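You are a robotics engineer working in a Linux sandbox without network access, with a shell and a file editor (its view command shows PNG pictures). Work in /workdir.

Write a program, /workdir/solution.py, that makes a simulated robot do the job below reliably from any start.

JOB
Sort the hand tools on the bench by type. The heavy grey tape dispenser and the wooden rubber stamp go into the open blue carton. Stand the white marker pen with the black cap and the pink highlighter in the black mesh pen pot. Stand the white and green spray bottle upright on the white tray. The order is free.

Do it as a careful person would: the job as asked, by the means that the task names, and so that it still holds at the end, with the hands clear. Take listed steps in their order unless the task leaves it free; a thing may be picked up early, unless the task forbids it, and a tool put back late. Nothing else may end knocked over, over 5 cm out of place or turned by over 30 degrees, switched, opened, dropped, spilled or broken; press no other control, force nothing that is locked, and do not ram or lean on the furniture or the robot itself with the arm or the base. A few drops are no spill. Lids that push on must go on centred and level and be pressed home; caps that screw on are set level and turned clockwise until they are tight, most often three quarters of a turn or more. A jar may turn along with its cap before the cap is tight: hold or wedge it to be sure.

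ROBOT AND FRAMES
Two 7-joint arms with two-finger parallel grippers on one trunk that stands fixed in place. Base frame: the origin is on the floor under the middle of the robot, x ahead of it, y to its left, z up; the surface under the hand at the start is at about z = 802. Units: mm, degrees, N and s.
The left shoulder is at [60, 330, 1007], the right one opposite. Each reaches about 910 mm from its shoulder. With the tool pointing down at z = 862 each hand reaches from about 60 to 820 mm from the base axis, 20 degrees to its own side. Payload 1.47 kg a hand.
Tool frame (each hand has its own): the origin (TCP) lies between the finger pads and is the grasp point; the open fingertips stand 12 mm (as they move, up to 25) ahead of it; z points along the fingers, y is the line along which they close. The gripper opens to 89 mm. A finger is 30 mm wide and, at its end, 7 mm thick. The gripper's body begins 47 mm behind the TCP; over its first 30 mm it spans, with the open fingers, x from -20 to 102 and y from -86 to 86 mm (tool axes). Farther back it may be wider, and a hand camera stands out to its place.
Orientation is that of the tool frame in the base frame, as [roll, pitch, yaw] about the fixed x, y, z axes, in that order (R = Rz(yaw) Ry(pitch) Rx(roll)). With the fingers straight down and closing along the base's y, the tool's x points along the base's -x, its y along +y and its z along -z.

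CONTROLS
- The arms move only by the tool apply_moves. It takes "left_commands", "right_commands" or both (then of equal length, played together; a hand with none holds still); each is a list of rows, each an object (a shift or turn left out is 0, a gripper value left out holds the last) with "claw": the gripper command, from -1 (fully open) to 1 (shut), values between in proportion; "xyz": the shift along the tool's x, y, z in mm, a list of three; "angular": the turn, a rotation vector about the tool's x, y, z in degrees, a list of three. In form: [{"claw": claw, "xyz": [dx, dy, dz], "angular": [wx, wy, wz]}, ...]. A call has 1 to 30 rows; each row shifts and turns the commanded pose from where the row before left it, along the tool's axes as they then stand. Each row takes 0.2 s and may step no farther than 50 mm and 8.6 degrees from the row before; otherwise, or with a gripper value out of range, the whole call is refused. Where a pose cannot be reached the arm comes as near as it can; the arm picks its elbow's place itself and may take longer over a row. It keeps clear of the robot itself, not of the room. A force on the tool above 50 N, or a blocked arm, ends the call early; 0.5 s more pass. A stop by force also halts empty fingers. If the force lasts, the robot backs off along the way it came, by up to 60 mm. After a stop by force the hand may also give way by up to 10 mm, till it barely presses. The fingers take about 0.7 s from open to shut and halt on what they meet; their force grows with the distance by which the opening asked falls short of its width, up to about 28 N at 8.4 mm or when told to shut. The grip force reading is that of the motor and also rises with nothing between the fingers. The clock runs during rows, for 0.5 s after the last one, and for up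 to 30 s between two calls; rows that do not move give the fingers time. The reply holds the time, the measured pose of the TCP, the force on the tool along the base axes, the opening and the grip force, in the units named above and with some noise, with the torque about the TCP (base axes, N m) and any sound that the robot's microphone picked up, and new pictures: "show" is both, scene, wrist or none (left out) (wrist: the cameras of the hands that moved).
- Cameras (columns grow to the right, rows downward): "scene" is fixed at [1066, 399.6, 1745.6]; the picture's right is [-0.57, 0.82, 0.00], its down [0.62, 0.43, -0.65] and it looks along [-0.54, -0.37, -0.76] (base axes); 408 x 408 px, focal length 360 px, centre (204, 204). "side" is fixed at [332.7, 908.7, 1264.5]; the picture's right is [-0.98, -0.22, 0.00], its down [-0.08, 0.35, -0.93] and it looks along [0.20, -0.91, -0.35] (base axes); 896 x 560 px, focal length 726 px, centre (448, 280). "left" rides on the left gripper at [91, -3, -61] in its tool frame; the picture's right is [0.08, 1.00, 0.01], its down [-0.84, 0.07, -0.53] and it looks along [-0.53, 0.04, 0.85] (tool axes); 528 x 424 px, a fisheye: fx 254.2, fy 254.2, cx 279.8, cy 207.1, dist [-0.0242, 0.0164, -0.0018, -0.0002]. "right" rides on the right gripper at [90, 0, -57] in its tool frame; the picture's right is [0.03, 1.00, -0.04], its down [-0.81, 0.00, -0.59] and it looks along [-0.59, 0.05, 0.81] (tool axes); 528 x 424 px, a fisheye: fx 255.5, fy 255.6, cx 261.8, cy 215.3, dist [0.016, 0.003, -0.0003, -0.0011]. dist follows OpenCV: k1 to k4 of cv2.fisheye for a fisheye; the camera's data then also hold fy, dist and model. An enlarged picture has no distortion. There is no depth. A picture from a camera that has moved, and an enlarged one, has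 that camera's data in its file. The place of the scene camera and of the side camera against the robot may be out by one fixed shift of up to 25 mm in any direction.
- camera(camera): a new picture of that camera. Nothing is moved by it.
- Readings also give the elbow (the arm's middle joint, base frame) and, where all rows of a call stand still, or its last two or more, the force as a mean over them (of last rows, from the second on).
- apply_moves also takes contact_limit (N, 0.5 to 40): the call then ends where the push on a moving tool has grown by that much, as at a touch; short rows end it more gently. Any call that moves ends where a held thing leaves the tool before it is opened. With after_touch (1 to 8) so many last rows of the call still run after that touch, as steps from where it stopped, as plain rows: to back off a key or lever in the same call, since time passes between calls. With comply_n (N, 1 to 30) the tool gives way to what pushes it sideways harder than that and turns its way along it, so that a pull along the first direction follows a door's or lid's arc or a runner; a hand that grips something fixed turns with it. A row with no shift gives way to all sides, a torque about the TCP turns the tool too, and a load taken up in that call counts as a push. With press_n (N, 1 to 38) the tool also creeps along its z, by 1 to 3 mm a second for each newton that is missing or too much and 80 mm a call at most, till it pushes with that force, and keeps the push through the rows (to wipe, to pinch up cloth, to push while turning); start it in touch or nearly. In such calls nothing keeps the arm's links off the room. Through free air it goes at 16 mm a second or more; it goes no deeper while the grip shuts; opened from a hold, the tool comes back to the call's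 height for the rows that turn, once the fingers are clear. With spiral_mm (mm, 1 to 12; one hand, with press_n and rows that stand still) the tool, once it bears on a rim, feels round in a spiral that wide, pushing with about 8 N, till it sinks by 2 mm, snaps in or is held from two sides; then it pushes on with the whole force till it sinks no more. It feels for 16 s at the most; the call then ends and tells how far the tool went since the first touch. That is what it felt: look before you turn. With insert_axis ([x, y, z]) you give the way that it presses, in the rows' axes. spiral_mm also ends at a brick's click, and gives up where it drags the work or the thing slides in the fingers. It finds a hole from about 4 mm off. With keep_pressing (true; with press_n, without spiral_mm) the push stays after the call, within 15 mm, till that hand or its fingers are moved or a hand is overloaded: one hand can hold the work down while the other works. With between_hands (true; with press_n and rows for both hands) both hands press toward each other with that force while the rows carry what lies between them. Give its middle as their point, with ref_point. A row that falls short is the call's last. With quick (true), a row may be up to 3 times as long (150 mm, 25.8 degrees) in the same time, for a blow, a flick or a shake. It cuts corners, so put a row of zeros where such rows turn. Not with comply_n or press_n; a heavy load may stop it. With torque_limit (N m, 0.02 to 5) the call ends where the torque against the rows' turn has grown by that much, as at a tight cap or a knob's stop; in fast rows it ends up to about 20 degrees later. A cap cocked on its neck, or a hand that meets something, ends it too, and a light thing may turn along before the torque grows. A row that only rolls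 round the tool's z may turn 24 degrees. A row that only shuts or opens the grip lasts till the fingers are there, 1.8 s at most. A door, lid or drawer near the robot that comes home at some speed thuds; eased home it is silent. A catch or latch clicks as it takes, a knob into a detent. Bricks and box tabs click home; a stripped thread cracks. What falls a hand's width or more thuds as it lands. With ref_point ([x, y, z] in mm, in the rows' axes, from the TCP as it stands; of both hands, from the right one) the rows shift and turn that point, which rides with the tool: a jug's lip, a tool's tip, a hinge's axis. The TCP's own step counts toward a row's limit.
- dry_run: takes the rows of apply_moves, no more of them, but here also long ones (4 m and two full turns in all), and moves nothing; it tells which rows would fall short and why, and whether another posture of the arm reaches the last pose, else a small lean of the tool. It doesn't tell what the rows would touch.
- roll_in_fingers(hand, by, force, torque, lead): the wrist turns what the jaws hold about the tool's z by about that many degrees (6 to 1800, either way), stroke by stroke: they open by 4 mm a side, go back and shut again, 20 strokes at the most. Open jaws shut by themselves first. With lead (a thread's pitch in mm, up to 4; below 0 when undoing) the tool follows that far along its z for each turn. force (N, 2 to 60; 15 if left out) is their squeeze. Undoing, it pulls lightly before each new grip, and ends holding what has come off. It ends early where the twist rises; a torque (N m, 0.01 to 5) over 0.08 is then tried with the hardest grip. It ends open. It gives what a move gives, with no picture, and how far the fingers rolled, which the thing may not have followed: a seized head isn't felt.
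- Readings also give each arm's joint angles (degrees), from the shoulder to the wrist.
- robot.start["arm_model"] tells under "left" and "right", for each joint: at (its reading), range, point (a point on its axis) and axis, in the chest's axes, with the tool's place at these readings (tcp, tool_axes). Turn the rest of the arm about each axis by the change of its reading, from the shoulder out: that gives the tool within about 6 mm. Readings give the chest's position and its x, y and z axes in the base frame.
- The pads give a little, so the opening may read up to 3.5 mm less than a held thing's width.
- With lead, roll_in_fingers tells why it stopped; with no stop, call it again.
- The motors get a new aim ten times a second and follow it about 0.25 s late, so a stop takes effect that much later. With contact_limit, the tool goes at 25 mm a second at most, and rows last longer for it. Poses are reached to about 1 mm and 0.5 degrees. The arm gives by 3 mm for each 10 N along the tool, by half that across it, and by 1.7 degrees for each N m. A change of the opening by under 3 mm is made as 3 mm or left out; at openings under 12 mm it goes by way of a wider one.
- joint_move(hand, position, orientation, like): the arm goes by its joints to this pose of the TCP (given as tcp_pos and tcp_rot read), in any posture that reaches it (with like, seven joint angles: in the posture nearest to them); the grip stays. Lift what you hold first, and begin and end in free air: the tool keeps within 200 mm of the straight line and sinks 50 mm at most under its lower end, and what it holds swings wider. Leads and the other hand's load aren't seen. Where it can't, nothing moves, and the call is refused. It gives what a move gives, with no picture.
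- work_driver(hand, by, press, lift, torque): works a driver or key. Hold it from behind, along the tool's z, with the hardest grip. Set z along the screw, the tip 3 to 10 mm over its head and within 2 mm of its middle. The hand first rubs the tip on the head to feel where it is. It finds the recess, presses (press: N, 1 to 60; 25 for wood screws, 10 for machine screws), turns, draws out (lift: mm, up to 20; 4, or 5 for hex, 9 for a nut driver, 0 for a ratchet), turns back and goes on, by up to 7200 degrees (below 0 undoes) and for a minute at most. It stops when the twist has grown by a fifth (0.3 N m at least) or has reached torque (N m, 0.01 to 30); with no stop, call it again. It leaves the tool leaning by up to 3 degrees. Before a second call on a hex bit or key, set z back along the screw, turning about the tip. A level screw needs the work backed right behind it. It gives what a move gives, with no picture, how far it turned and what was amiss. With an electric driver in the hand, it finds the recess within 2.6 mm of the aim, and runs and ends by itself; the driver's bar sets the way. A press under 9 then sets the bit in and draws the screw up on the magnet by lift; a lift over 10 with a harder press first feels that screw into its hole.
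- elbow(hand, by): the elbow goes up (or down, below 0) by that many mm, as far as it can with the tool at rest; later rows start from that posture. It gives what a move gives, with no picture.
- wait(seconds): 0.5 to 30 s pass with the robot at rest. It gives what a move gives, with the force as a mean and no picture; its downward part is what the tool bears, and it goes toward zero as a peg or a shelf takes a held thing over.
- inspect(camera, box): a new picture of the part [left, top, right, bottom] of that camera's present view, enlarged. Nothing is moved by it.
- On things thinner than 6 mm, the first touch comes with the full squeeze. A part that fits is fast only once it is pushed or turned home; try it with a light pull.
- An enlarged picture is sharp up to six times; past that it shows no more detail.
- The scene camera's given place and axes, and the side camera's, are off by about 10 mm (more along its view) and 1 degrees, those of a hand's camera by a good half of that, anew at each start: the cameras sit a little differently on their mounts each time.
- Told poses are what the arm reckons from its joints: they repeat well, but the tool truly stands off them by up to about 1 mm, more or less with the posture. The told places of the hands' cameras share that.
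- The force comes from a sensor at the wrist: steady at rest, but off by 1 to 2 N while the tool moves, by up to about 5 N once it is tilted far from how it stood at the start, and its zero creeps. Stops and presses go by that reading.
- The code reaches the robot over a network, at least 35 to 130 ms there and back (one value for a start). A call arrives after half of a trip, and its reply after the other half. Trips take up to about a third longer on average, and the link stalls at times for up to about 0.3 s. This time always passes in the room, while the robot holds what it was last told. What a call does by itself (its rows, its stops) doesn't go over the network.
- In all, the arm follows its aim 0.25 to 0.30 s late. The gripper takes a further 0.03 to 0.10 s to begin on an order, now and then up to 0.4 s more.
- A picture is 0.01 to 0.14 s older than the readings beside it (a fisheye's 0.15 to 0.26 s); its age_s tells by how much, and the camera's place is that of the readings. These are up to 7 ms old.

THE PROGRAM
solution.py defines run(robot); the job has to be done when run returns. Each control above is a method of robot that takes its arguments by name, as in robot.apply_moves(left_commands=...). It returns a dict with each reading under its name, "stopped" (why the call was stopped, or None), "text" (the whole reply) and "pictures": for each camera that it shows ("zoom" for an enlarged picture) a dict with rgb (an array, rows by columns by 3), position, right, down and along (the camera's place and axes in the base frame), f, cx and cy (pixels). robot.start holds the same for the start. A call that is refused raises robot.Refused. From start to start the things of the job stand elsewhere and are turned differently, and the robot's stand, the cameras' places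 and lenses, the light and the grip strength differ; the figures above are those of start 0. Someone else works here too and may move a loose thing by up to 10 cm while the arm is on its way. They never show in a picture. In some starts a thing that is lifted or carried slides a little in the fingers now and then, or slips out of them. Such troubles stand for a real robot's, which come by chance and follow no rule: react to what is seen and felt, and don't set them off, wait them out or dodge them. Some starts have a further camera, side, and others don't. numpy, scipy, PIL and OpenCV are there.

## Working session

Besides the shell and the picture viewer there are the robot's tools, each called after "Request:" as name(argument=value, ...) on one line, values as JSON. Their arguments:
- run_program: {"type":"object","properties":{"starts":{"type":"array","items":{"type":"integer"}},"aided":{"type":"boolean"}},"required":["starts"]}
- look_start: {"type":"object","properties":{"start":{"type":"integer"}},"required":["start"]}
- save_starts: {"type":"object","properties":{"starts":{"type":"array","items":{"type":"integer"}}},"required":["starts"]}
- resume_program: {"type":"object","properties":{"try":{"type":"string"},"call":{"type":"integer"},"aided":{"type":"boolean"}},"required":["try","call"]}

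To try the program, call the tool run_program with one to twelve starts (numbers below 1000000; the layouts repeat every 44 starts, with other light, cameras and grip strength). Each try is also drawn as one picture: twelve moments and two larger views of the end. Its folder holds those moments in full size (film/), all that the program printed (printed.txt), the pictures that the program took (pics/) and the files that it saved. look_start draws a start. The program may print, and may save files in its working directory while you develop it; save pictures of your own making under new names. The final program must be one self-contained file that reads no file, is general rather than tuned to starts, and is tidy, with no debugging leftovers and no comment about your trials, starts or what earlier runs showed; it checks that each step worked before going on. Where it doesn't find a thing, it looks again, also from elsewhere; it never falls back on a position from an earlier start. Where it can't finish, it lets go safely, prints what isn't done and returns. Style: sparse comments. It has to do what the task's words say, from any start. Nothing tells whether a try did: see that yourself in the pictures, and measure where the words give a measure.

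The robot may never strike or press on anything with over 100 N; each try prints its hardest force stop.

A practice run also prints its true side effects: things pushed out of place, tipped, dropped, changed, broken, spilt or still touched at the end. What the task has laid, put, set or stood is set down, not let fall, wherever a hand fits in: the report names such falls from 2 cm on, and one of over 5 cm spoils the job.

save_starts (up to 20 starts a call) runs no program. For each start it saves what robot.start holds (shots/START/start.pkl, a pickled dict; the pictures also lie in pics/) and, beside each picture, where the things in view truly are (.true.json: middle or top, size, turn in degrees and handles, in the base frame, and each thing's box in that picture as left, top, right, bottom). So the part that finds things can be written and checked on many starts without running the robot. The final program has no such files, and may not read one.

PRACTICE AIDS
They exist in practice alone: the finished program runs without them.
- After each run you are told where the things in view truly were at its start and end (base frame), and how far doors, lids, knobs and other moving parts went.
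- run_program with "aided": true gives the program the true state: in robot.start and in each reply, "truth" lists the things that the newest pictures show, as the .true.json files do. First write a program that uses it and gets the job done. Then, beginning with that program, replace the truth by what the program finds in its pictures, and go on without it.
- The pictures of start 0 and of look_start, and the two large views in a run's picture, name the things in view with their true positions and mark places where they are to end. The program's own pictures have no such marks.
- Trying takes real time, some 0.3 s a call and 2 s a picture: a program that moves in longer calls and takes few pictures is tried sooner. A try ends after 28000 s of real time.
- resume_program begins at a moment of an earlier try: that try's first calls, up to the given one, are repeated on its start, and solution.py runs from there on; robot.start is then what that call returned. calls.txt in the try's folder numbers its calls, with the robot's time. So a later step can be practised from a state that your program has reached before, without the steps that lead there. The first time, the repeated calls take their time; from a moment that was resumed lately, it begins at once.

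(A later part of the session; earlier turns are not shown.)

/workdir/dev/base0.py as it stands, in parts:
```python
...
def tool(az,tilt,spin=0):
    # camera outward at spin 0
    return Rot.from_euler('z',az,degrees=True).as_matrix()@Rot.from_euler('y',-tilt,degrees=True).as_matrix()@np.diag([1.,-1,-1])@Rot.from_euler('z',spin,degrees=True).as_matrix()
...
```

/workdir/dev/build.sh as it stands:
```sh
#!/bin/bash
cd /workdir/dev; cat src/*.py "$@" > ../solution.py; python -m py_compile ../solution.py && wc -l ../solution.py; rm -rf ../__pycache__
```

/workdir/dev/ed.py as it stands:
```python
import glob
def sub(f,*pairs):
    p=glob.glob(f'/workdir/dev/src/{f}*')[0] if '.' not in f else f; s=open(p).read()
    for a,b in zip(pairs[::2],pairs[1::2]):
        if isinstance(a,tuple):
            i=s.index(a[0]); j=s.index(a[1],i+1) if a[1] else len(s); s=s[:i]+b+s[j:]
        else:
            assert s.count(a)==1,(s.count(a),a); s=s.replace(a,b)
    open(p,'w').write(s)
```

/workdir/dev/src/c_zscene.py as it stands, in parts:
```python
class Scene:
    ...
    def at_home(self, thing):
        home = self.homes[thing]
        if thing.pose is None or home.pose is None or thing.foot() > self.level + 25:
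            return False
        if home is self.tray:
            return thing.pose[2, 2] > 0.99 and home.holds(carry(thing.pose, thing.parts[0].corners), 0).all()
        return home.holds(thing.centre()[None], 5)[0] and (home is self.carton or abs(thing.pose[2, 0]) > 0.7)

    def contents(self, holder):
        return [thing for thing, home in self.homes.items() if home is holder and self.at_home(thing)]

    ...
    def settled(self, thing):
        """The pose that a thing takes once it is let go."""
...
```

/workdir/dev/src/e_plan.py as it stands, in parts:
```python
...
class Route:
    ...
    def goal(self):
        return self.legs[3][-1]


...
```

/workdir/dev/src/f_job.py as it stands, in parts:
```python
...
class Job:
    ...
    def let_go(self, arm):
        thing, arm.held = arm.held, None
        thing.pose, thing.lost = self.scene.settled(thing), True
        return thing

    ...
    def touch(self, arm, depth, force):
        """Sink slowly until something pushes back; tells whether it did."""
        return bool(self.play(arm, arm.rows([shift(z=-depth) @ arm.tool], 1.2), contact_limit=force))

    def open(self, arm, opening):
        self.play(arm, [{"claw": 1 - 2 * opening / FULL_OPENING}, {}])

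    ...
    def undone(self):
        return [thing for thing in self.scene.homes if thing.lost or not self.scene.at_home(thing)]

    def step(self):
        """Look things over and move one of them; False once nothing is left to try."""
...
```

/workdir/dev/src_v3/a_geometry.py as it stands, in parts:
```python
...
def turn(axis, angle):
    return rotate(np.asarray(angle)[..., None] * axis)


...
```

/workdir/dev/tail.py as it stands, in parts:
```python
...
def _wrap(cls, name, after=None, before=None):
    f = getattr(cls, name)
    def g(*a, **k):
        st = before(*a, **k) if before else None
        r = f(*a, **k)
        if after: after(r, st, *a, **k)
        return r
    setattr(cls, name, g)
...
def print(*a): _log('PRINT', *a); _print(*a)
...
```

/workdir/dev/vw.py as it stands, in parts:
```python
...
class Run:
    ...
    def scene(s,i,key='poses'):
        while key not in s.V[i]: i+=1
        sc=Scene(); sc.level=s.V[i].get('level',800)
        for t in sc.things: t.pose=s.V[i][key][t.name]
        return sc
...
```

Request:
run_program(starts=[143,170,171,172,173,174,175,176,177,178,179,180], aided=true)

```text
start 143: the program ran to its end; ended at 437 s after 286 calls; force stops 0; side effects: none; picture: runs/019_start143/film.png
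truly, at the start (base frame, mm): tape dispenser middle [457.0, 105.0, 842.0], turned 140.0 degrees; display carton middle [663.0, 317.0, 861.0], turned 86.0 degrees; rubber stamp middle [554.0, -11.0, 845.0], turned 0.0 degrees; spray bottle middle [470.0, -441.0, 941.0], turned -12.0 degrees; weighing tray top [813.0, -286.0, 809.0], turned -79.0 degrees; marker pen middle [502.0, -143.0, 815.0], turned -51.0 degrees; pen pot middle [722.0, 10.0, 855.0], turned -159.0 degrees; highlighter middle [626.0, -90.0, 814.0], turned -89.0 degrees; spray bottle trigger middle [434.0, -434.0, 1031.0], turned to -0.0 degrees (shut 0.0, open 20.0)
truly, at the end (base frame, mm): tape dispenser middle [663.0, 304.0, 846.0], turned -153.0 degrees; display carton middle [663.0, 317.0, 861.0], turned 86.0 degrees; rubber stamp middle [591.0, 352.0, 849.0], turned -19.0 degrees; spray bottle middle [813.0, -284.0, 945.0], turned 10.0 degrees; weighing tray top [813.0, -286.0, 809.0], turned -79.0 degrees; marker pen middle [720.0, 30.0, 877.0], turned 2.0 degrees; pen pot middle [722.0, 10.0, 855.0], turned -159.0 degrees; highlighter middle [734.0, 7.0, 869.0], turned -6.0 degrees
truly, parts that move: spray bottle trigger turns from 0 (shut) to 20 (open) degrees: -0 at the start, -0 to -0 on the way, -0 at the end; scanner power switch turns from -9 (shut) to 9 (open) degrees: 9 at the start, 9 to 9 on the way, 9 at the end; white ruled notebook cover turns from 0 (shut) to 180 (open) degrees: -0 at the start, -0 to -0 on the way, -0 at the end; bench basket pull handle turns from 0 (shut) to 140 (open) degrees: -0 at the start, -0 to -0 on the way, -0 at the end; bench basket front handle turns from 0 (shut) to 92 (open) degrees: -0 at the start, -0 to -0 on the way, -0 at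 the end; blue grid notebook cover turns from 0 (shut) to 180 (open) degrees: -0 at the start, -0 to -0 on the way, -0 at the end; green plain notebook cover turns from 0 (shut) to 180 (open) degrees: -0 at the start, -0 to -0 on the way, -0 at the end
Setback: the marker pen slipped out of the fingers

start 170: the program ran to its end; ended at 431 s after 283 calls; force stops 0; side effects: none; picture: runs/019_start170/film.png
truly, at the start (base frame, mm): tape dispenser middle [434.0, 314.0, 845.0], turned 86.0 degrees; display carton middle [685.0, 345.0, 864.0], turned -83.0 degrees; rubber stamp middle [546.0, 174.0, 848.0], turned -173.0 degrees; spray bottle middle [573.0, -376.0, 944.0], turned -82.0 degrees; weighing tray top [759.0, -157.0, 812.0], turned -104.0 degrees; marker pen middle [435.0, 41.0, 818.0], turned -176.0 degrees; pen pot middle [772.0, 159.0, 858.0], turned -159.0 degrees; highlighter middle [545.0, -34.0, 817.0], turned 101.0 degrees; spray bottle trigger middle [567.0, -340.0, 1034.0], turned to -0.0 degrees (shut 0.0, open 20.0)
truly, at the end (base frame, mm): tape dispenser middle [639.0, 355.0, 849.0], turned 157.0 degrees; display carton middle [686.0, 345.0, 864.0], turned -83.0 degrees; rubber stamp middle [617.0, 291.0, 852.0], turned -176.0 degrees; spray bottle middle [763.0, -161.0, 948.0], turned 20.0 degrees; weighing tray top [759.0, -157.0, 812.0], turned -104.0 degrees; marker pen middle [762.0, 178.0, 880.0], turned 42.0 degrees; pen pot middle [773.0, 159.0, 858.0], turned -159.0 degrees; highlighter middle [785.0, 162.0, 871.0], turned -152.0 degrees
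truly, parts that move: spray bottle trigger turns from 0 (shut) to 20 (open) degrees: -0 at the start, -0 to -0 on the way, -0 at the end; white ruled notebook cover turns from 0 (shut) to 180 (open) degrees: -0 at the start, -0 to -0 on the way, -0 at the end; bench basket front left wheel turns from 0 (shut) to 360 (open) degrees: 0 at the start, 0 to 0 on the way, 0 at the end; bench basket pull handle turns from 0 (shut) to 140 (open) degrees: -0 at the start, -0 to -0 on the way, -0 at the end; bench basket front handle turns from 0 (shut) to 92 (open) degrees: -0 at the start, -0 to -0 on the way, -0 at the end; scanner power switch turns from -9 (shut) to 9 (open) degrees: 9 at the start, 9 to 9 on the way, 9 at the end; printer power switch slides from 0 (shut) to 16 (open) mm: 0 at the start, 0 to 0 on the way, 0 at the end; blue grid notebook cover turns from 0 (shut) to 180 (open) degrees: -0 at the start, -0 to -0 on the way, -0 at the end
Setback: the marker pen slipped out of the fingers

start 171: the program ran to its end; ended at 375 s after 258 calls; force stops 0; side effects: none; picture: runs/019_start171/film.png
truly, at the start (base frame, mm): tape dispenser middle [469.0, 159.0, 828.0], turned 83.0 degrees; display carton middle [697.0, 234.0, 847.0], turned 156.0 degrees; rubber stamp middle [626.0, -56.0, 831.0], turned 68.0 degrees; spray bottle middle [462.0, -423.0, 927.0], turned -80.0 degrees; weighing tray top [782.0, -270.0, 795.0], turned -95.0 degrees; marker pen middle [607.0, -265.0, 801.0], turned 58.0 degrees; pen pot middle [801.0, -42.0, 841.0], turned 55.0 degrees; highlighter middle [586.0, -153.0, 800.0], turned -178.0 degrees; spray bottle trigger middle [456.0, -387.0, 1017.0], turned to -0.0 degrees (shut 0.0,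 open 20.0)
truly, at the end (base frame, mm): tape dispenser middle [691.0, 258.0, 832.0], turned 65.0 degrees; display carton middle [697.0, 233.0, 847.0], turned 156.0 degrees; rubber stamp middle [734.0, 169.0, 835.0], turned 68.0 degrees; spray bottle middle [783.0, -270.0, 931.0], turned -2.0 degrees; weighing tray top [782.0, -270.0, 795.0], turned -95.0 degrees; marker pen middle [790.0, -18.0, 863.0], turned -20.0 degrees; pen pot middle [802.0, -42.0, 841.0], turned 54.0 degrees; highlighter middle [815.0, -44.0, 855.0], turned 179.0 degrees
truly, parts that move: spray bottle trigger turns from 0 (shut) to 20 (open) degrees: -0 at the start, -0 to -0 on the way, -0 at the end; scanner power switch turns from -9 (shut) to 9 (open) degrees: 9 at the start, 9 to 9 on the way, 9 at the end; white ruled notebook cover turns from 0 (shut) to 180 (open) degrees: -0 at the start, -0 to -0 on the way, -0 at the end; bench basket front left wheel turns from 0 (shut) to 360 (open) degrees: 0 at the start, 0 to 0 on the way, 0 at the end; bench basket pull handle turns from 0 (shut) to 140 (open) degrees: -0 at the start, -0 to -0 on the way, -0 at the end; bench basket front handle turns from 0 (shut) to 92 (open) degrees: -0 at the start, -0 to -0 on the way, -0 at the end; white grid notebook cover turns from 0 (shut) to 180 (open) degrees: -0 at the start, -0 to -0 on the way, -0 at the end; blue grid notebook cover turns from 0 (shut) to 180 (open) degrees: -0 at the start, -0 to -0 on the way, -0 at the end

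start 172: the program ran to its end; ended at 394 s after 250 calls; force stops 0; side effects: none; picture: runs/019_start172/film.png
truly, at the start (base frame, mm): tape dispenser middle [451.0, 403.0, 829.0], turned -17.0 degrees; display carton middle [779.0, 234.0, 848.0], turned 73.0 degrees; rubber stamp middle [417.0, 147.0, 832.0], turned 90.0 degrees; spray bottle middle [510.0, -218.0, 928.0], turned 10.0 degrees; weighing tray top [725.0, -164.0, 796.0], turned -97.0 degrees; marker pen middle [413.0, -120.0, 802.0], turned -85.0 degrees; pen pot middle [757.0, 45.0, 842.0], turned -16.0 degrees; highlighter middle [545.0, -50.0, 802.0], turned -50.0 degrees; spray bottle trigger middle [474.0, -224.0, 1019.0], turned to -0.0 degrees (shut 0.0, open 20.0)
truly, at the end (base frame, mm): tape dispenser middle [765.0, 240.0, 833.0], turned -32.0 degrees; display carton middle [779.0, 234.0, 848.0], turned 73.0 degrees; rubber stamp middle [720.0, 189.0, 836.0], turned 165.0 degrees; spray bottle middle [709.0, -161.0, 932.0], turned 9.0 degrees; weighing tray top [725.0, -164.0, 796.0], turned -97.0 degrees; marker pen middle [768.0, 27.0, 865.0], turned 34.0 degrees; pen pot middle [757.0, 45.0, 842.0], turned -16.0 degrees; highlighter middle [767.0, 52.0, 856.0], turned -148.0 degrees
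truly, parts that move: spray bottle trigger turns from 0 (shut) to 20 (open) degrees: -0 at the start, -0 to -0 on the way, -0 at the end; bench basket pull handle turns from 0 (shut) to 140 (open) degrees: -0 at the start, -0 to -0 on the way, -0 at the end; bench basket front left wheel turns from 0 (shut) to 360 (open) degrees: 0 at the start, 0 to 0 on the way, 0 at the end; bench basket front handle turns from 0 (shut) to 92 (open) degrees: -0 at the start, -0 to -0 on the way, -0 at the end; white ruled notebook cover turns from 0 (shut) to 180 (open) degrees: -0 at the start, -0 to -0 on the way, -0 at the end; scanner power switch turns from -9 (shut) to 9 (open) degrees: 9 at the start, 9 to 9 on the way, 9 at the end; blue grid notebook cover turns from 0 (shut) to 180 (open) degrees: -0 at the start, -0 to -0 on the way, -0 at the end

start 173: the program ran to its end; ended at 384 s after 258 calls; force stops 0; side effects: none; picture: runs/019_start173/film.png
truly, at the start (base frame, mm): tape dispenser middle [351.0, 447.0, 846.0], turned 16.0 degrees; display carton middle [583.0, 245.0, 865.0], turned -79.0 degrees; rubber stamp middle [356.0, 289.0, 849.0], turned 84.0 degrees; spray bottle middle [439.0, -169.0, 944.0], turned 164.0 degrees; weighing tray top [767.0, -321.0, 813.0], turned -172.0 degrees; marker pen middle [359.0, -286.0, 819.0], turned -60.0 degrees; pen pot middle [581.0, 23.0, 859.0], turned -10.0 degrees; highlighter middle [664.0, -103.0, 818.0], turned 154.0 degrees; spray bottle trigger middle [474.0, -179.0, 1035.0], turned to -0.0 degrees (shut 0.0, open 20.0)
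truly, at the end (base frame, mm): tape dispenser middle [554.0, 239.0, 850.0], turned -19.0 degrees; display carton middle [583.0, 245.0, 865.0], turned -79.0 degrees; rubber stamp middle [518.0, 186.0, 853.0], turned 161.0 degrees; spray bottle middle [751.0, -326.0, 948.0], turned 158.0 degrees; weighing tray top [767.0, -321.0, 813.0], turned -172.0 degrees; marker pen middle [582.0, 0.0, 881.0], turned -20.0 degrees; pen pot middle [582.0, 23.0, 859.0], turned -10.0 degrees; highlighter middle [595.0, 23.0, 873.0], turned -180.0 degrees; bench basket front handle middle [665.0, 608.0, 1172.0], turned to -0.0 degrees (shut 0.0, open 92.0); bench basket pull handle middle [564.0, 612.0, 1035.0], turned to -0.0 degrees (shut 0.0, open 140.0)
truly, parts that move: spray bottle trigger turns from 0 (shut) to 20 (open) degrees: -0 at the start, -0 to -0 on the way, -0 at the end; bench basket front handle turns from 0 (shut) to 92 (open) degrees: -0 at the start, -0 to -0 on the way, -0 at the end; bench basket pull handle turns from 0 (shut) to 140 (open) degrees: -0 at the start, -0 to -0 on the way, -0 at the end; bench basket front left wheel turns from 0 (shut) to 360 (open) degrees: 0 at the start, 0 to 0 on the way, 0 at the end; bench basket front right wheel turns from 0 (shut) to 360 (open) degrees: 0 at the start, 0 to 0 on the way, 0 at the end; scanner power switch turns from -9 (shut) to 9 (open) degrees: 9 at the start, 9 to 9 on the way, 9 at the end; white ruled notebook cover turns from 0 (shut) to 180 (open) degrees: -0 at the start, -0 to -0 on the way, -0 at the end; blue grid notebook cover turns from 0 (shut) to 180 (open) degrees: -0 at the start, -0 to -0 on the way, -0 at the end

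start 174: the program ran to its end; ended at 432 s after 284 calls; force stops 0; side effects: none; picture: runs/019_start174/film.png
truly, at the start (base frame, mm): tape dispenser middle [499.0, 260.0, 830.0], turned -43.0 degrees; display carton middle [742.0, 248.0, 849.0], turned -171.0 degrees; rubber stamp middle [508.0, -32.0, 833.0], turned 16.0 degrees; spray bottle middle [451.0, -484.0, 929.0], turned -118.0 degrees; weighing tray top [810.0, -220.0, 797.0], turned 102.0 degrees; marker pen middle [470.0, -174.0, 803.0], turned 28.0 degrees; pen pot middle [707.0, 18.0, 843.0], turned -74.0 degrees; highlighter middle [619.0, -142.0, 803.0], turned -98.0 degrees; spray bottle trigger middle [468.0, -452.0, 1019.0], turned to -0.0 degrees (shut 0.0, open 20.0)
truly, at the end (base frame, mm): tape dispenser middle [743.0, 247.0, 834.0], turned -36.0 degrees; display carton middle [741.0, 248.0, 849.0], turned -171.0 degrees; rubber stamp middle [705.0, 183.0, 837.0], turned 9.0 degrees; spray bottle middle [781.0, -225.0, 933.0], turned -167.0 degrees; weighing tray top [810.0, -220.0, 797.0], turned 102.0 degrees; marker pen middle [710.0, 40.0, 866.0], turned 19.0 degrees; pen pot middle [708.0, 18.0, 843.0], turned -74.0 degrees; highlighter middle [719.0, 12.0, 858.0], turned -28.0 degrees
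truly, parts that move: spray bottle trigger turns from 0 (shut) to 20 (open) degrees: -0 at the start, -0 to -0 on the way, -0 at the end; scanner power switch turns from -9 (shut) to 9 (open) degrees: 9 at the start, 9 to 9 on the way, 9 at the end; white ruled notebook cover turns from 0 (shut) to 180 (open) degrees: -0 at the start, -0 to -0 on the way, -0 at the end; bench basket front left wheel turns from 0 (shut) to 360 (open) degrees: 0 at the start, 0 to 0 on the way, 0 at the end; bench basket pull handle turns from 0 (shut) to 140 (open) degrees: -0 at the start, -0 to -0 on the way, -0 at the end; blue grid notebook cover turns from 0 (shut) to 180 (open) degrees: -0 at the start, -0 to -0 on the way, -0 at the end
Setback: the tape dispenser slipped out of the fingers

start 175: the program ran to its end; ended at 404 s after 285 calls; force stops 0; side effects: tape was dropped, not set down; picture: runs/019_start175/film.png
truly, at the start (base frame, mm): tape dispenser middle [509.0, 324.0, 834.0], turned 28.0 degrees; display carton middle [768.0, 177.0, 853.0], turned 87.0 degrees; rubber stamp middle [591.0, -101.0, 837.0], turned 90.0 degrees; spray bottle middle [441.0, -491.0, 933.0], turned -44.0 degrees; weighing tray top [775.0, -324.0, 801.0], turned -172.0 degrees; marker pen middle [458.0, -272.0, 807.0], turned -24.0 degrees; pen pot middle [684.0, -116.0, 847.0], turned -68.0 degrees; highlighter middle [576.0, 53.0, 806.0], turned -75.0 degrees; spray bottle trigger middle [415.0, -466.0, 1023.0], turned to -0.0 degrees (shut 0.0, open 20.0)
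truly, at the end (base frame, mm): tape dispenser middle [696.0, 221.0, 883.0], turned -1.0 degrees; display carton middle [768.0, 167.0, 853.0], turned 88.0 degrees; rubber stamp middle [706.0, 121.0, 841.0], turned 53.0 degrees; spray bottle middle [779.0, -325.0, 937.0], turned -3.0 degrees; weighing tray top [775.0, -324.0, 801.0], turned -172.0 degrees; marker pen middle [692.0, -97.0, 869.0], turned 1.0 degrees; pen pot middle [684.0, -116.0, 847.0], turned -68.0 degrees; highlighter middle [694.0, -123.0, 861.0], turned -38.0 degrees
truly, parts that move: spray bottle trigger turns from 0 (shut) to 20 (open) degrees: -0 at the start, -0 to -0 on the way, -0 at the end; scanner power switch turns from -9 (shut) to 9 (open) degrees: 9 at the start, 9 to 9 on the way, 9 at the end; white ruled notebook cover turns from 0 (shut) to 180 (open) degrees: -0 at the start, -0 to -0 on the way, -0 at the end; bench basket front left wheel turns from 0 (shut) to 360 (open) degrees: 0 at the start, 0 to 0 on the way, 0 at the end; bench basket pull handle turns from 0 (shut) to 140 (open) degrees: -0 at the start, -0 to -0 on the way, -0 at the end; bench basket front handle turns from 0 (shut) to 92 (open) degrees: -0 at the start, -0 to -0 on the way, -0 at the end; blue grid notebook cover turns from 0 (shut) to 180 (open) degrees: -0 at the start, -0 to -0 on the way, -0 at the end; green plain notebook cover turns from 0 (shut) to 180 (open) degrees: -0 at the start, -0 to -0 on the way, -0 at the end
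Setback: the tape dispenser slipped out of the fingers
Setback: the tape dispenser slipped out of the fingers

start 176: the program ran to its end; ended at 441 s after 283 calls; force stops 0; side effects: none; picture: runs/019_start176/film.png
truly, at the start (base frame, mm): tape dispenser middle [558.0, 368.0, 838.0], turned 124.0 degrees; display carton middle [790.0, 172.0, 857.0], turned 0.0 degrees; rubber stamp middle [459.0, -218.0, 841.0], turned -84.0 degrees; spray bottle middle [419.0, -412.0, 937.0], turned 76.0 degrees; weighing tray top [705.0, -339.0, 805.0], turned 88.0 degrees; marker pen middle [358.0, -321.0, 811.0], turned 90.0 degrees; pen pot middle [736.0, -101.0, 851.0], turned 126.0 degrees; highlighter middle [533.0, -100.0, 810.0], turned -158.0 degrees; spray bottle trigger middle [411.0, -447.0, 1027.0], turned to -0.0 degrees (shut 0.0, open 20.0)
truly, at the end (base frame, mm): tape dispenser middle [790.0, 201.0, 842.0], turned -31.0 degrees; display carton middle [790.0, 171.0, 857.0], turned 0.0 degrees; rubber stamp middle [817.0, 77.0, 845.0], turned -44.0 degrees; spray bottle middle [677.0, -282.0, 941.0], turned 132.0 degrees; weighing tray top [705.0, -339.0, 805.0], turned 88.0 degrees; marker pen middle [737.0, -123.0, 873.0], turned 16.0 degrees; pen pot middle [736.0, -101.0, 851.0], turned 126.0 degrees; highlighter middle [750.0, -99.0, 865.0], turned -177.0 degrees
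truly, parts that move: spray bottle trigger turns from 0 (shut) to 20 (open) degrees: -0 at the start, -0 to -0 on the way, -0 at the end; scanner power switch turns from -9 (shut) to 9 (open) degrees: 9 at the start, 9 to 9 on the way, 9 at the end; white ruled notebook cover turns from 0 (shut) to 180 (open) degrees: -0 at the start, -0 to -0 on the way, -0 at the end; blue grid notebook cover turns from 0 (shut) to 180 (open) degrees: -0 at the start, -0 to -0 on the way, -0 at the end; bench basket front left wheel turns from 0 (shut) to 360 (open) degrees: 0 at the start, 0 to 0 on the way, 0 at the end; bench basket pull handle turns from 0 (shut) to 140 (open) degrees: -0 at the start, -0 to -0 on the way, -0 at the end; bench basket front handle turns from 0 (shut) to 92 (open) degrees: -0 at the start, -0 to -0 on the way, -0 at the end
Setback: the highlighter slipped out of the fingers

start 177: the program ran to its end; ended at 754 s after 488 calls; force stops 0; side effects: none; picture: runs/019_start177/film.png
truly, at the start (base frame, mm): tape dispenser middle [393.0, 400.0, 841.0], turned -127.0 degrees; display carton middle [668.0, 387.0, 860.0], turned 81.0 degrees; rubber stamp middle [417.0, 63.0, 844.0], turned -32.0 degrees; spray bottle middle [637.0, -248.0, 940.0], turned -160.0 degrees; weighing tray top [746.0, -1.0, 808.0], turned -88.0 degrees; marker pen middle [563.0, -46.0, 814.0], turned -84.0 degrees; pen pot middle [704.0, 188.0, 854.0], turned -88.0 degrees; highlighter middle [528.0, 90.0, 814.0], turned 159.0 degrees; spray bottle trigger middle [672.0, -235.0, 1030.0], turned to -0.0 degrees (shut 0.0, open 20.0)
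truly, at the end (base frame, mm): tape dispenser middle [682.0, 384.0, 845.0], turned -159.0 degrees; display carton middle [668.0, 387.0, 860.0], turned 81.0 degrees; rubber stamp middle [599.0, 427.0, 848.0], turned -6.0 degrees; spray bottle middle [747.0, 1.0, 944.0], turned -147.0 degrees; weighing tray top [746.0, -1.0, 808.0], turned -88.0 degrees; marker pen middle [701.0, 195.0, 877.0], turned 4.0 degrees; pen pot middle [706.0, 190.0, 854.0], turned -88.0 degrees; highlighter middle [705.0, 170.0, 870.0], turned 119.0 degrees
truly, parts that move: spray bottle trigger turns from 0 (shut) to 20 (open) degrees: -0 at the start, -0 to -0 on the way, -0 at the end; white ruled notebook cover turns from 0 (shut) to 180 (open) degrees: -0 at the start, -0 to -0 on the way, -0 at the end; bench basket front left wheel turns from 0 (shut) to 360 (open) degrees: 0 at the start, 0 to 0 on the way, 0 at the end; bench basket pull handle turns from 0 (shut) to 140 (open) degrees: -0 at the start, -0 to -0 on the way, -0 at the end; bench basket front handle turns from 0 (shut) to 92 (open) degrees: -0 at the start, -0 to -0 on the way, -0 at the end; scanner power switch turns from -9 (shut) to 9 (open) degrees: 9 at the start, 9 to 9 on the way, 9 at the end; label printer lid turns from 0 (shut) to 105 (open) degrees: -0 at the start, -0 to -0 on the way, -0 at the end; printer power switch slides from 0 (shut) to 16 (open) mm: 0 at the start, 0 to 0 on the way, 0 at the end
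Setback: the highlighter slipped out of the fingers
Setback: the highlighter slipped out of the fingers
Trying again: the highlighter did not come to rest where it should
Trying again: the highlighter did not come to rest where it should
Trying again: the right hand did not get there (out of reach)

start 178: the program ran to its end; ended at 363 s after 246 calls; force stops 0; side effects: none; picture: runs/019_start178/film.png
truly, at the start (base frame, mm): tape dispenser middle [423.0, 324.0, 841.0], turned -100.0 degrees; display carton middle [716.0, 276.0, 860.0], turned -89.0 degrees; rubber stamp middle [458.0, -95.0, 844.0], turned -16.0 degrees; spray bottle middle [520.0, -412.0, 940.0], turned 73.0 degrees; weighing tray top [726.0, -277.0, 808.0], turned -100.0 degrees; marker pen middle [485.0, -13.0, 814.0], turned -23.0 degrees; pen pot middle [716.0, -9.0, 854.0], turned -157.0 degrees; highlighter middle [480.0, -207.0, 813.0], turned -104.0 degrees; spray bottle trigger middle [510.0, -447.0, 1030.0], turned to -0.0 degrees (shut 0.0, open 20.0)
truly, at the end (base frame, mm): tape dispenser middle [746.0, 277.0, 845.0], turned -44.0 degrees; display carton middle [717.0, 276.0, 860.0], turned -89.0 degrees; rubber stamp middle [643.0, 260.0, 848.0], turned 2.0 degrees; spray bottle middle [728.0, -276.0, 944.0], turned 5.0 degrees; weighing tray top [726.0, -277.0, 808.0], turned -100.0 degrees; marker pen middle [718.0, -21.0, 872.0], turned -19.0 degrees; pen pot middle [716.0, -9.0, 854.0], turned -157.0 degrees; highlighter middle [721.0, 3.0, 868.0], turned -103.0 degrees
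truly, parts that move: spray bottle trigger turns from 0 (shut) to 20 (open) degrees: -0 at the start, -0 to -0 on the way, -0 at the end; white ruled notebook cover turns from 0 (shut) to 180 (open) degrees: -0 at the start, -0 to -0 on the way, -0 at the end; scanner power switch turns from -9 (shut) to 9 (open) degrees: 9 at the start, 9 to 9 on the way, 9 at the end; bench basket front left wheel turns from 0 (shut) to 360 (open) degrees: 0 at the start, 0 to 0 on the way, 0 at the end; bench basket pull handle turns from 0 (shut) to 140 (open) degrees: -0 at the start, -0 to -0 on the way, -0 at the end; bench basket front handle turns from 0 (shut) to 92 (open) degrees: -0 at the start, -0 to -0 on the way, -0 at the end; blue grid notebook cover turns from 0 (shut) to 180 (open) degrees: -0 at the start, -0 to -0 on the way, -0 at the end

start 179: the program ran to its end; ended at 398 s after 261 calls; force stops 0; side effects: none; picture: runs/019_start179/film.png
truly, at the start (base frame, mm): tape dispenser middle [509.0, 388.0, 843.0], turned 163.0 degrees; display carton middle [844.0, 271.0, 862.0], turned 84.0 degrees; rubber stamp middle [389.0, 51.0, 846.0], turned 101.0 degrees; spray bottle middle [505.0, -256.0, 942.0], turned -82.0 degrees; weighing tray top [753.0, -291.0, 810.0], turned 161.0 degrees; marker pen middle [422.0, -63.0, 816.0], turned 180.0 degrees; pen pot middle [666.0, 63.0, 856.0], turned -7.0 degrees; highlighter middle [524.0, -62.0, 815.0], turned -105.0 degrees; spray bottle trigger middle [500.0, -220.0, 1032.0], turned to -0.0 degrees (shut 0.0, open 20.0)
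truly, at the end (base frame, mm): tape dispenser middle [800.0, 275.0, 847.0], turned 174.0 degrees; display carton middle [844.0, 271.0, 862.0], turned 84.0 degrees; rubber stamp middle [908.0, 297.0, 850.0], turned 101.0 degrees; spray bottle middle [751.0, -288.0, 946.0], turned -169.0 degrees; weighing tray top [753.0, -291.0, 810.0], turned 161.0 degrees; marker pen middle [675.0, 56.0, 873.0], turned -163.0 degrees; pen pot middle [666.0, 63.0, 856.0], turned -7.0 degrees; highlighter middle [679.0, 71.0, 870.0], turned -149.0 degrees
truly, parts that move: spray bottle trigger turns from 0 (shut) to 20 (open) degrees: -0 at the start, -0 to -0 on the way, -0 at the end; bench basket front left wheel turns from 0 (shut) to 360 (open) degrees: 0 at the start, 0 to 0 on the way, 0 at the end; bench basket pull handle turns from 0 (shut) to 140 (open) degrees: -0 at the start, -0 to -0 on the way, -0 at the end; bench basket front handle turns from 0 (shut) to 92 (open) degrees: -0 at the start, -0 to -0 on the way, -0 at the end; white ruled notebook cover turns from 0 (shut) to 180 (open) degrees: -0 at the start, -0 to -0 on the way, -0 at the end; bench basket rear left wheel turns from 0 (shut) to 360 (open) degrees: 0 at the start, 0 to 0 on the way, 0 at the end; scanner power switch turns from -9 (shut) to 9 (open) degrees: 9 at the start, 9 to 9 on the way, 9 at the end; blue grid notebook cover turns from 0 (shut) to 180 (open) degrees: -0 at the start, -0 to -0 on the way, -0 at the end
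Setback: the highlighter slipped out of the fingers

start 180: the program ran to its end; ended at 383 s after 256 calls; force stops 0; side effects: none; picture: runs/019_start180/film.png
truly, at the start (base frame, mm): tape dispenser middle [501.0, 432.0, 842.0], turned -155.0 degrees; display carton middle [704.0, 245.0, 861.0], turned -75.0 degrees; rubber stamp middle [397.0, 121.0, 845.0], turned -126.0 degrees; spray bottle middle [450.0, -328.0, 941.0], turned 95.0 degrees; weighing tray top [701.0, -322.0, 809.0], turned -174.0 degrees; marker pen middle [464.0, -46.0, 815.0], turned 157.0 degrees; pen pot middle [695.0, -89.0, 855.0], turned -26.0 degrees; highlighter middle [532.0, 94.0, 815.0], turned 154.0 degrees; spray bottle trigger middle [453.0, -365.0, 1031.0], turned to -0.0 degrees (shut 0.0, open 20.0)
truly, at the end (base frame, mm): tape dispenser middle [675.0, 238.0, 846.0], turned -150.0 degrees; display carton middle [705.0, 245.0, 861.0], turned -75.0 degrees; rubber stamp middle [792.0, 268.0, 849.0], turned -77.0 degrees; spray bottle middle [691.0, -330.0, 945.0], turned 140.0 degrees; weighing tray top [701.0, -322.0, 809.0], turned -174.0 degrees; marker pen middle [705.0, -68.0, 878.0], turned -17.0 degrees; pen pot middle [695.0, -89.0, 855.0], turned -27.0 degrees; highlighter middle [704.0, -99.0, 869.0], turned -48.0 degrees
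truly, parts that move: spray bottle trigger turns from 0 (shut) to 20 (open) degrees: -0 at the start, -0 to -0 on the way, -0 at the end; bench basket front left wheel turns from 0 (shut) to 360 (open) degrees: 0 at the start, 0 to 0 on the way, 0 at the end; bench basket pull handle turns from 0 (shut) to 140 (open) degrees: -0 at the start, -0 to -0 on the way, -0 at the end; bench basket front handle turns from 0 (shut) to 92 (open) degrees: -0 at the start, -0 to -0 on the way, -0 at the end; scanner power switch turns from -9 (shut) to 9 (open) degrees: 9 at the start, 9 to 9 on the way, 9 at the end; white ruled notebook cover turns from 0 (shut) to 180 (open) degrees: -0 at the start, -0 to -0 on the way, -0 at the end; blue grid notebook cover turns from 0 (shut) to 180 (open) degrees: -0 at the start, -0 to -0 on the way, -0 at the end; green plain notebook cover turns from 0 (shut) to 180 (open) degrees: -0 at the start, -0 to -0 on the way, -0 at the end
```

```bash
cd /workdir/runs; grep -n -B9 -A14 'slipped' 019_start175/log.txt | grep -v 'travelled' | sed 's/q \[[^]]*\]//' | cut -c1-170; echo =====; grep -n -B9 -A2 'Trying again' 019_start177/log.txt | sed 's/q \[[^]]*\]//' | cut -c1-170
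```

```text
177-      > l 212.60 apply 6 20 [508.7 325.1 856.9]  F [ 0.   0.5 -6.5] [-0.04, -0.02, 0.0] w 58.00 27.90 
178-      > l 213.60 apply 2  [508.5 325.3 856.7]  F [ 0.3  0.8 -6.3] [-0.08, 0.03, 0.0] w 58.00 28.40 
179-  GRASPED weight 6.40
180-   view 42 left
181-   view 43 right
182-  hold [0.68] moved 1.53 rot [-0.7 -0.7 -0. ] err [0.9 1.5 0.4] yaw -0 ttilt 0
183-      > l 218.00 apply 11  [508.6 325.  976.6]  F [ 0.1  0.3 -6.3] [-0.01, 0.01, 0.0] w 58.00 27.90 
184-      > l 219.90 apply 21  [569.5 286.4 977.7]  F [0.  0.8 0.1] [-0.09, 0.02, -0.01] w 0.00 22.20 stopped in row 7 (left hand): the held thing left the tool; the comm
185-      > r 221.20 wait 0  [ 330.  -419.7 1320.3]  F [ 0.1 -0.1  0.4] [-0.07, 0.04, 0.01] w 88.40 0.00 
186:PRINT Setback: the tape dispenser slipped out of the fingers
187-      > l 224.30 apply 12  [ 329.8  420.7 1320.5]  F [0.  1.  0.2] [-0.03, 0.01, -0.09] w 0.00 22.90 
188-      > l 225.50 apply 3  [ 330.2  420.3 1320.1]  F [-0.1  0.3  0. ] [0.0, -0.02, -0.02] w 0.00 22.70 
190-      > l 227.10 apply 2  [ 330.3  420.2 1319.9]  F [ 0.1  0.6 -0.1] [-0.02, -0.01, -0.06] w 88.80 0.10 
191-REFUSED joint_move it found no way there; nothing moved
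192-      > r 229.00 apply 6  [ 329.7 -420.  1319.9]  F [0.2 0.  0.1] [-0.03, 0.02, -0.02] w 88.40 0.00 
194-   view 44 left
195-   view 45 right
196-    track tape dispenser True [0.46, 0.81] moved 36.50 err [-1.2  0.2  0. ] yaw 0 ttilt 0
197-PICK tape dispenser left 1.71 grip (0, 0, 28) tilt 10.00 open 86 cpu 1.16
198-      > r 233.70 apply 6  [ 329.8 -419.7 1319.4]  F [-0.1  0.   0.1] [-0.05, 0.01, -0.03] w 88.40 0.10 
200-      > l 234.70 apply 2  [ 330.2  420.2 1319.8]  F [0.  0.5 0.2] [0.01, 0.02, -0.03] w 85.60 0.00 
--
215-      > l 251.60 apply 6 20 [551.4 286.2 856.4]  F [-0.1  0.7 -6.1] [-0.08, -0.02, -0.02] w 58.00 27.30 
216-      > l 252.60 apply 2  [551.3 286.2 856.2]  F [-0.3  0.7 -6.3] [-0.07, -0.05, -0.02] w 58.00 27.90 
217-  GRASPED weight 6.40
218-   view 50 left
219-   view 51 right
220-  hold [0.68] moved 1.90 rot [-0.8  0.6 -0.2] err [ 1.3  1.5 -0.1] yaw -0 ttilt 0
221-      > l 256.70 apply 11  [551.1 286.3 976.7]  F [ 0.   0.6 -6. ] [-0.06, -0.02, 0.0] w 58.00 27.30 
222-      > l 260.10 apply 16  [696.  197.2 979.9]  F [ 0.3  0.1 -1.7] [-0.01, -0.02, 0.03] w 0.00 21.60 stopped in row 14 (left hand): the held thing left the tool; the 
223-      > r 261.50 wait 0  [ 329.8 -419.8 1319.6]  F [0.3 0.1 0.4] [-0.09, 0.05, 0.01] w 88.40 0.00 
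224:PRINT Setback: the tape dispenser slipped out of the fingers
225-      > l 265.10 apply 15  [ 329.   419.9 1319.4]  F [-0.1  0.3  0.1] [0.01, -0.01, -0.02] w 0.00 21.60 
226-      > l 266.30 apply 3  [ 330.8  419.8 1320.1]  F [-0.1  0.4  0.4] [0.03, 0.04, -0.03] w 0.00 22.10 
228-      > l 268.10 apply 2  [ 330.8  419.8 1320.1]  F [0.1 0.3 0.2] [0.03, 0.02, -0.03] w 88.80 0.20 
229-      > l 274.40 joint 0  [ 330.2  419.5 1319.9]  F [-0.1  0.5  0.2] [0.01, -0.01, -0.04] w 88.80 0.10 
230-      > r 276.20 apply 6  [ 330.2 -420.3 1319.8]  F [0.2 0.  0.2] [-0.04, 0.03, 0.0] w 88.40 0.00 
232-   view 52 left
233-   view 53 right
234-    track carton True [0.91] moved 10.95 err [-0.9  2.5 -0.7] yaw 0 ttilt 0
235-    track tape dispenser False [0.0, 0.12, 0.1, 0.1, 0.0, 0.31, 0.0, 0.31] moved 0.00 err [ -0.1 -32.1 -45.7] yaw 5 ttilt 53
236-   view 54 left
237-   view 55 right
238-  TRACK tape dispenser True [0.01, 0.17, 0.17, 0.11, 0.0, 0.37, 0.22, 0.36] moved 135.08 err [-0.6  5.8 -1.9] yaw -18 ttilt 53
=====
439-   view 106 left
440-   view 107 right
441-  hold [0.32, 0.41] moved 0.00 rot [-0. -0. -0.] err [-3.2 -5.2 -2.3] yaw -30 ttilt 93
442-    track marker pen False [0.2, 0.29, 0.26, 0.28] moved 0.00 err [-0.1 -1.2  1. ] yaw 77 ttilt 90
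443-  TRACK pen pot True [0.51, 0.5] moved 2.06 err [-0.9 -1.6  1.1] yaw 88 ttilt 0
444-      > l 580.50 apply 3  [ 704.1  188.2 1050.8]  F [-1.2 -0.7  0.8] [-0.16, 0.09, -0.13] w 16.80 26.80 
445-      > l 583.00 apply 10 5.20 [ 704.3  187.9 1016.2]  F [-0.7 -1.   2.4] [-0.13, 0.1, -0.04] w 16.80 26.80 stopped in row 5 (left hand): the force on the tool change
446-      > r 584.40 wait 0  [ 329.8 -420.  1320. ]  F [ 1.4  0.3 -1.4] [0.1, 0.0, 0.11] w 88.80 0.10 
447-      > l 586.00 apply 5  [ 703.7  186.9 1050.6]  F [-0.8 -0.7  0.7] [-0.17, 0.11, -0.09] w 16.80 26.40 
448:PRINT Trying again: the highlighter did not come to rest where it should
449-   view 108 left
450-   view 109 right
--
456-   view 110 left
457-   view 111 right
458-  hold [0.65] moved 2.44 rot [-0.2  0.6 -0.2] err [-1.5 -1.6  0.5] yaw 1 ttilt 90
459-    track marker pen True [0.17, 0.42, 0.23, 0.32] moved 56.29 err [10.8 15.5  2. ] yaw 57 ttilt 90
460-  TRACK pen pot True [0.67] moved 0.82 err [-1.7 -1.8  1. ] yaw 88 ttilt 0
461-      > l 595.30 apply 3  [ 705.   189.3 1052.5]  F [-0.5 -1.1  0.9] [-0.05, 0.12, 0.1] w 16.80 26.80 
462-      > l 600.20 apply 10 5.20 [706.6 189.5 957.9]  F [-0.5 -1.4  0.9] [-0.05, 0.12, 0.11] w 16.80 27.00 stopped in row 9 (left hand): the force on the tool changed b
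463-      > r 601.60 wait 0  [ 329.7 -420.  1320. ]  F [ 1.1  0.3 -1.5] [0.12, -0.03, 0.09] w 88.80 0.10 
464-      > l 604.00 apply 9  [ 706.   189.4 1053.1]  F [-1.1 -1.2  0.6] [-0.03, 0.05, 0.06] w 16.80 27.00 
465:PRINT Trying again: the highlighter did not come to rest where it should
466-   view 112 left
467-   view 113 right
--
489-   view 119 right
490-  hold [0.37, 0.37] moved 1.83 rot [-0.  -0.2 -0.1] err [-1.1 -3.   1.3] yaw 2 ttilt 96
491-  TRACK pen pot None [] moved 0.00 err [-1.   0.4  0.5] yaw 88 ttilt 0
492-      > r 632.30 apply 17  [705.  -93.4 955.2]  F [ 1.3  0.4 -1.4] [0.14, 0.1, 0.18] w 88.80 0.10 
493-      > r 633.60 apply 3  [705.2 -90.5 958.3]  F [ 1.1  0.5 -1.1] [0.12, 0.08, 0.17] w 88.80 0.00 
494-  travelled 3.97 tilt 70.00
495-   view 120 right
496-   view 121 left
497-      > r 636.20 apply 19  [ 668.4 -123.  1058.6]  F [ 1.   0.5 -1.2] [0.14, 0.06, 0.14] w 88.80 0.00 
498:PRINT Trying again: the right hand did not get there (out of reach)
499-   view 122 left
500-   view 123 right
```

View /workdir/runs/019_start175/film.png

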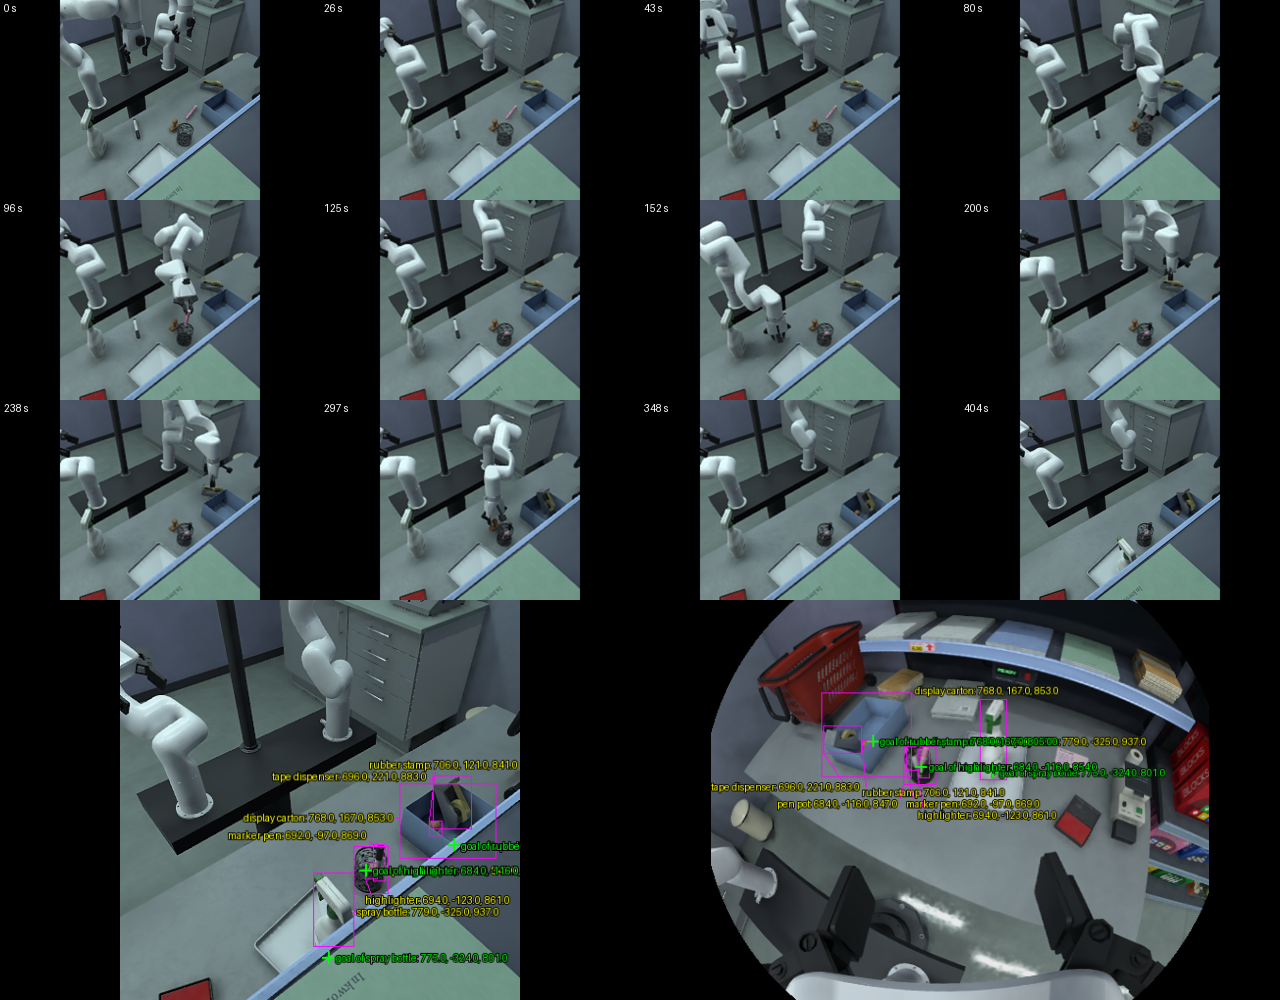

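```bash
cd /workdir/dev; python - <<'E'
import glob,re,numpy as np
from collections import defaultdict
D=defaultdict(list)
for f in sorted(glob.glob('/workdir/runs/01[679]*/log.txt')):
    for l in open(f):
        m=re.match(r'\s+TRACK (.*) (True|False) \[(.*?)\] moved .* err \[(.*)\] yaw .* ttilt (\d+)',l)
        if m:
            k=m[1]+(' in' if int(m[5])>45 and ('marker' in m[1] and 50<int(m[5])<130 or 'high' in m[1]) else '')
            D[k].append((max(eval(m[3]+',')),np.linalg.norm(np.array(m[4].split(),float))))
for k,v in D.items():
    v=np.array(v); print(k,len(v),'score',np.percentile(v[:,0],[0,5,20,50]).round(2),'err',np.percentile(v[:,1],[50,90,97,100]).round(1))
E
grep -h 'track.*False' ../runs/019*/log.txt | cut -c1-130; python vw.py 177 106 107 110 111; grep -n '261.5\|276.2' ../runs/019_start175/calls.txt
```

```text
tape dispenser 132 score [0.37 0.61 0.71 0.82] err [ 2.   3.2  4.7 11.3]
carton 76 score [0.8  0.81 0.86 0.89] err [1.9 3.5 4.1 4.9]
highlighter 96 score [0.5  0.59 0.7  0.84] err [  1.9   3.9  10.  489.5]
pen pot 84 score [0.44 0.56 0.64 0.69] err [1.9 3.3 3.8 4.3]
highlighter in 43 score [0.57 0.63 0.72 0.81] err [  2.3   9.7  12.6 125.2]
rubber stamp 113 score [0.01 0.65 0.77 0.85] err [   1.8    3.4  794.7 1017.3]
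marker pen 93 score [0.49 0.58 0.66 0.75] err [2.  3.5 4.6 5.2]
marker pen in 50 score [0.13 0.19 0.23 0.43] err [  3.3 941.2 941.2 941.2]
spray bottle 109 score [0.01 0.47 0.63 0.75] err [  2.5   4.1   5.4 249.9]
tray 63 score [0.31 0.48 0.56 0.64] err [3.  4.3 7.3 8.8]
    track tape dispenser False [0.0, 0.12, 0.1, 0.1, 0.0, 0.31, 0.0, 0.31] moved 0.00 err [ -0.1 -32.1 -45.7] yaw 5 ttilt 53
    track tape dispenser False [0.18, 0.13, 0.1, 0.1, 0.0, 0.32, 0.0, 0.32] moved 0.00 err [ -2.4 -30.3  -1.4] yaw 33 ttilt 53
    track marker pen False [0.21, 0.4, 0.17, 0.22] moved 0.00 err [-0.1 -1.2  1. ] yaw 77 ttilt 90
    track marker pen False [0.2, 0.29, 0.26, 0.28] moved 0.00 err [-0.1 -1.2  1. ] yaw 77 ttilt 90
183:183 261.5 s wait
188:188 276.2 s apply_moves
```

View /workdir/dev/a.png

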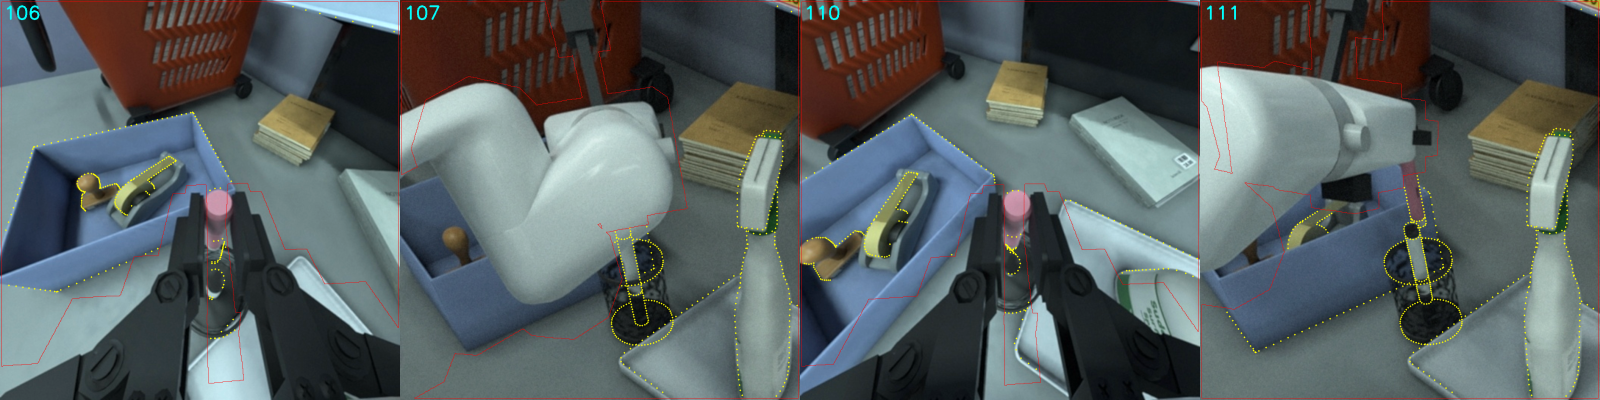

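```bash
cd /workdir/dev; python - <<'E'
from ed import sub
sub('b_shapes','''    lost: bool = True
''','''    lost: bool = True
    dropped: bool = False
''')
sub('e_plan','''            stances, stance_costs = turn(Y, [90, -90, 78, -78, 102, -102]), np.array([0.1, 0.1, 0, 0, 0, 0])
''','''            # The first pen should lean aside and leave room for the second.
            stances = turn(Y, [90, -90, 78, -78, 102, -102])
            stance_costs = np.array([1, 1, 0, 0, 0, 0]) * (0.1 if scene.contents(holder) else 1)
''')
sub('f_job','''                thing = self.let_go(arm)
                raise''','''                thing = self.let_go(arm, dropped=True)
                raise''',
'''    def let_go(self, arm):
        thing, arm.held = arm.held, None
        thing.pose, thing.lost = self.scene.settled(thing), True
''','''    def let_go(self, arm, dropped=False):
        thing, arm.held = arm.held, None
        thing.pose, thing.lost, thing.dropped = self.scene.settled(thing), True, dropped
''',
'''        if blocked and arm.tool[2, 3] > goal[2, 3] + 14 or not self.touch(arm, 35, 2.5 + arm.load):
''','''        leeway = 30 if self.scene.homes[arm.held] is self.scene.pot else 14
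        if blocked and arm.tool[2, 3] > goal[2, 3] + leeway or not self.touch(arm, 35, 2.5 + arm.load):
''',
('    def undone(','    def step('),'''    def undone(self):
        """What is not at home, or fell there where a hand could have set it down."""
        return [thing for thing, home in self.scene.homes.items()
                if thing.lost or not self.scene.at_home(thing) or thing.dropped and home is not self.scene.pot]

''',
'''print(f"Not done: the {thing.name} was not seen in its place ({job.scene.homes[thing].name}).")''',
'''print(f"Not done: the {thing.name} is not known to be set down in its place ({job.scene.homes[thing].name}).")''')
E
cat > x3.py <<'E'

def _mark(r, st, s, *a):
    for t in s.scene.homes:
        if t.name in _MARK: t.dropped = True
_MARK = ['tape dispenser']
_wrap(Job, '__init__', _mark)
_undone = Job.undone
Job.undone = lambda s: [t for t in _undone(s) if t.name in _MARK]
E
./build.sh tail.py x3.py
```

```text
1702 ../solution.py
```

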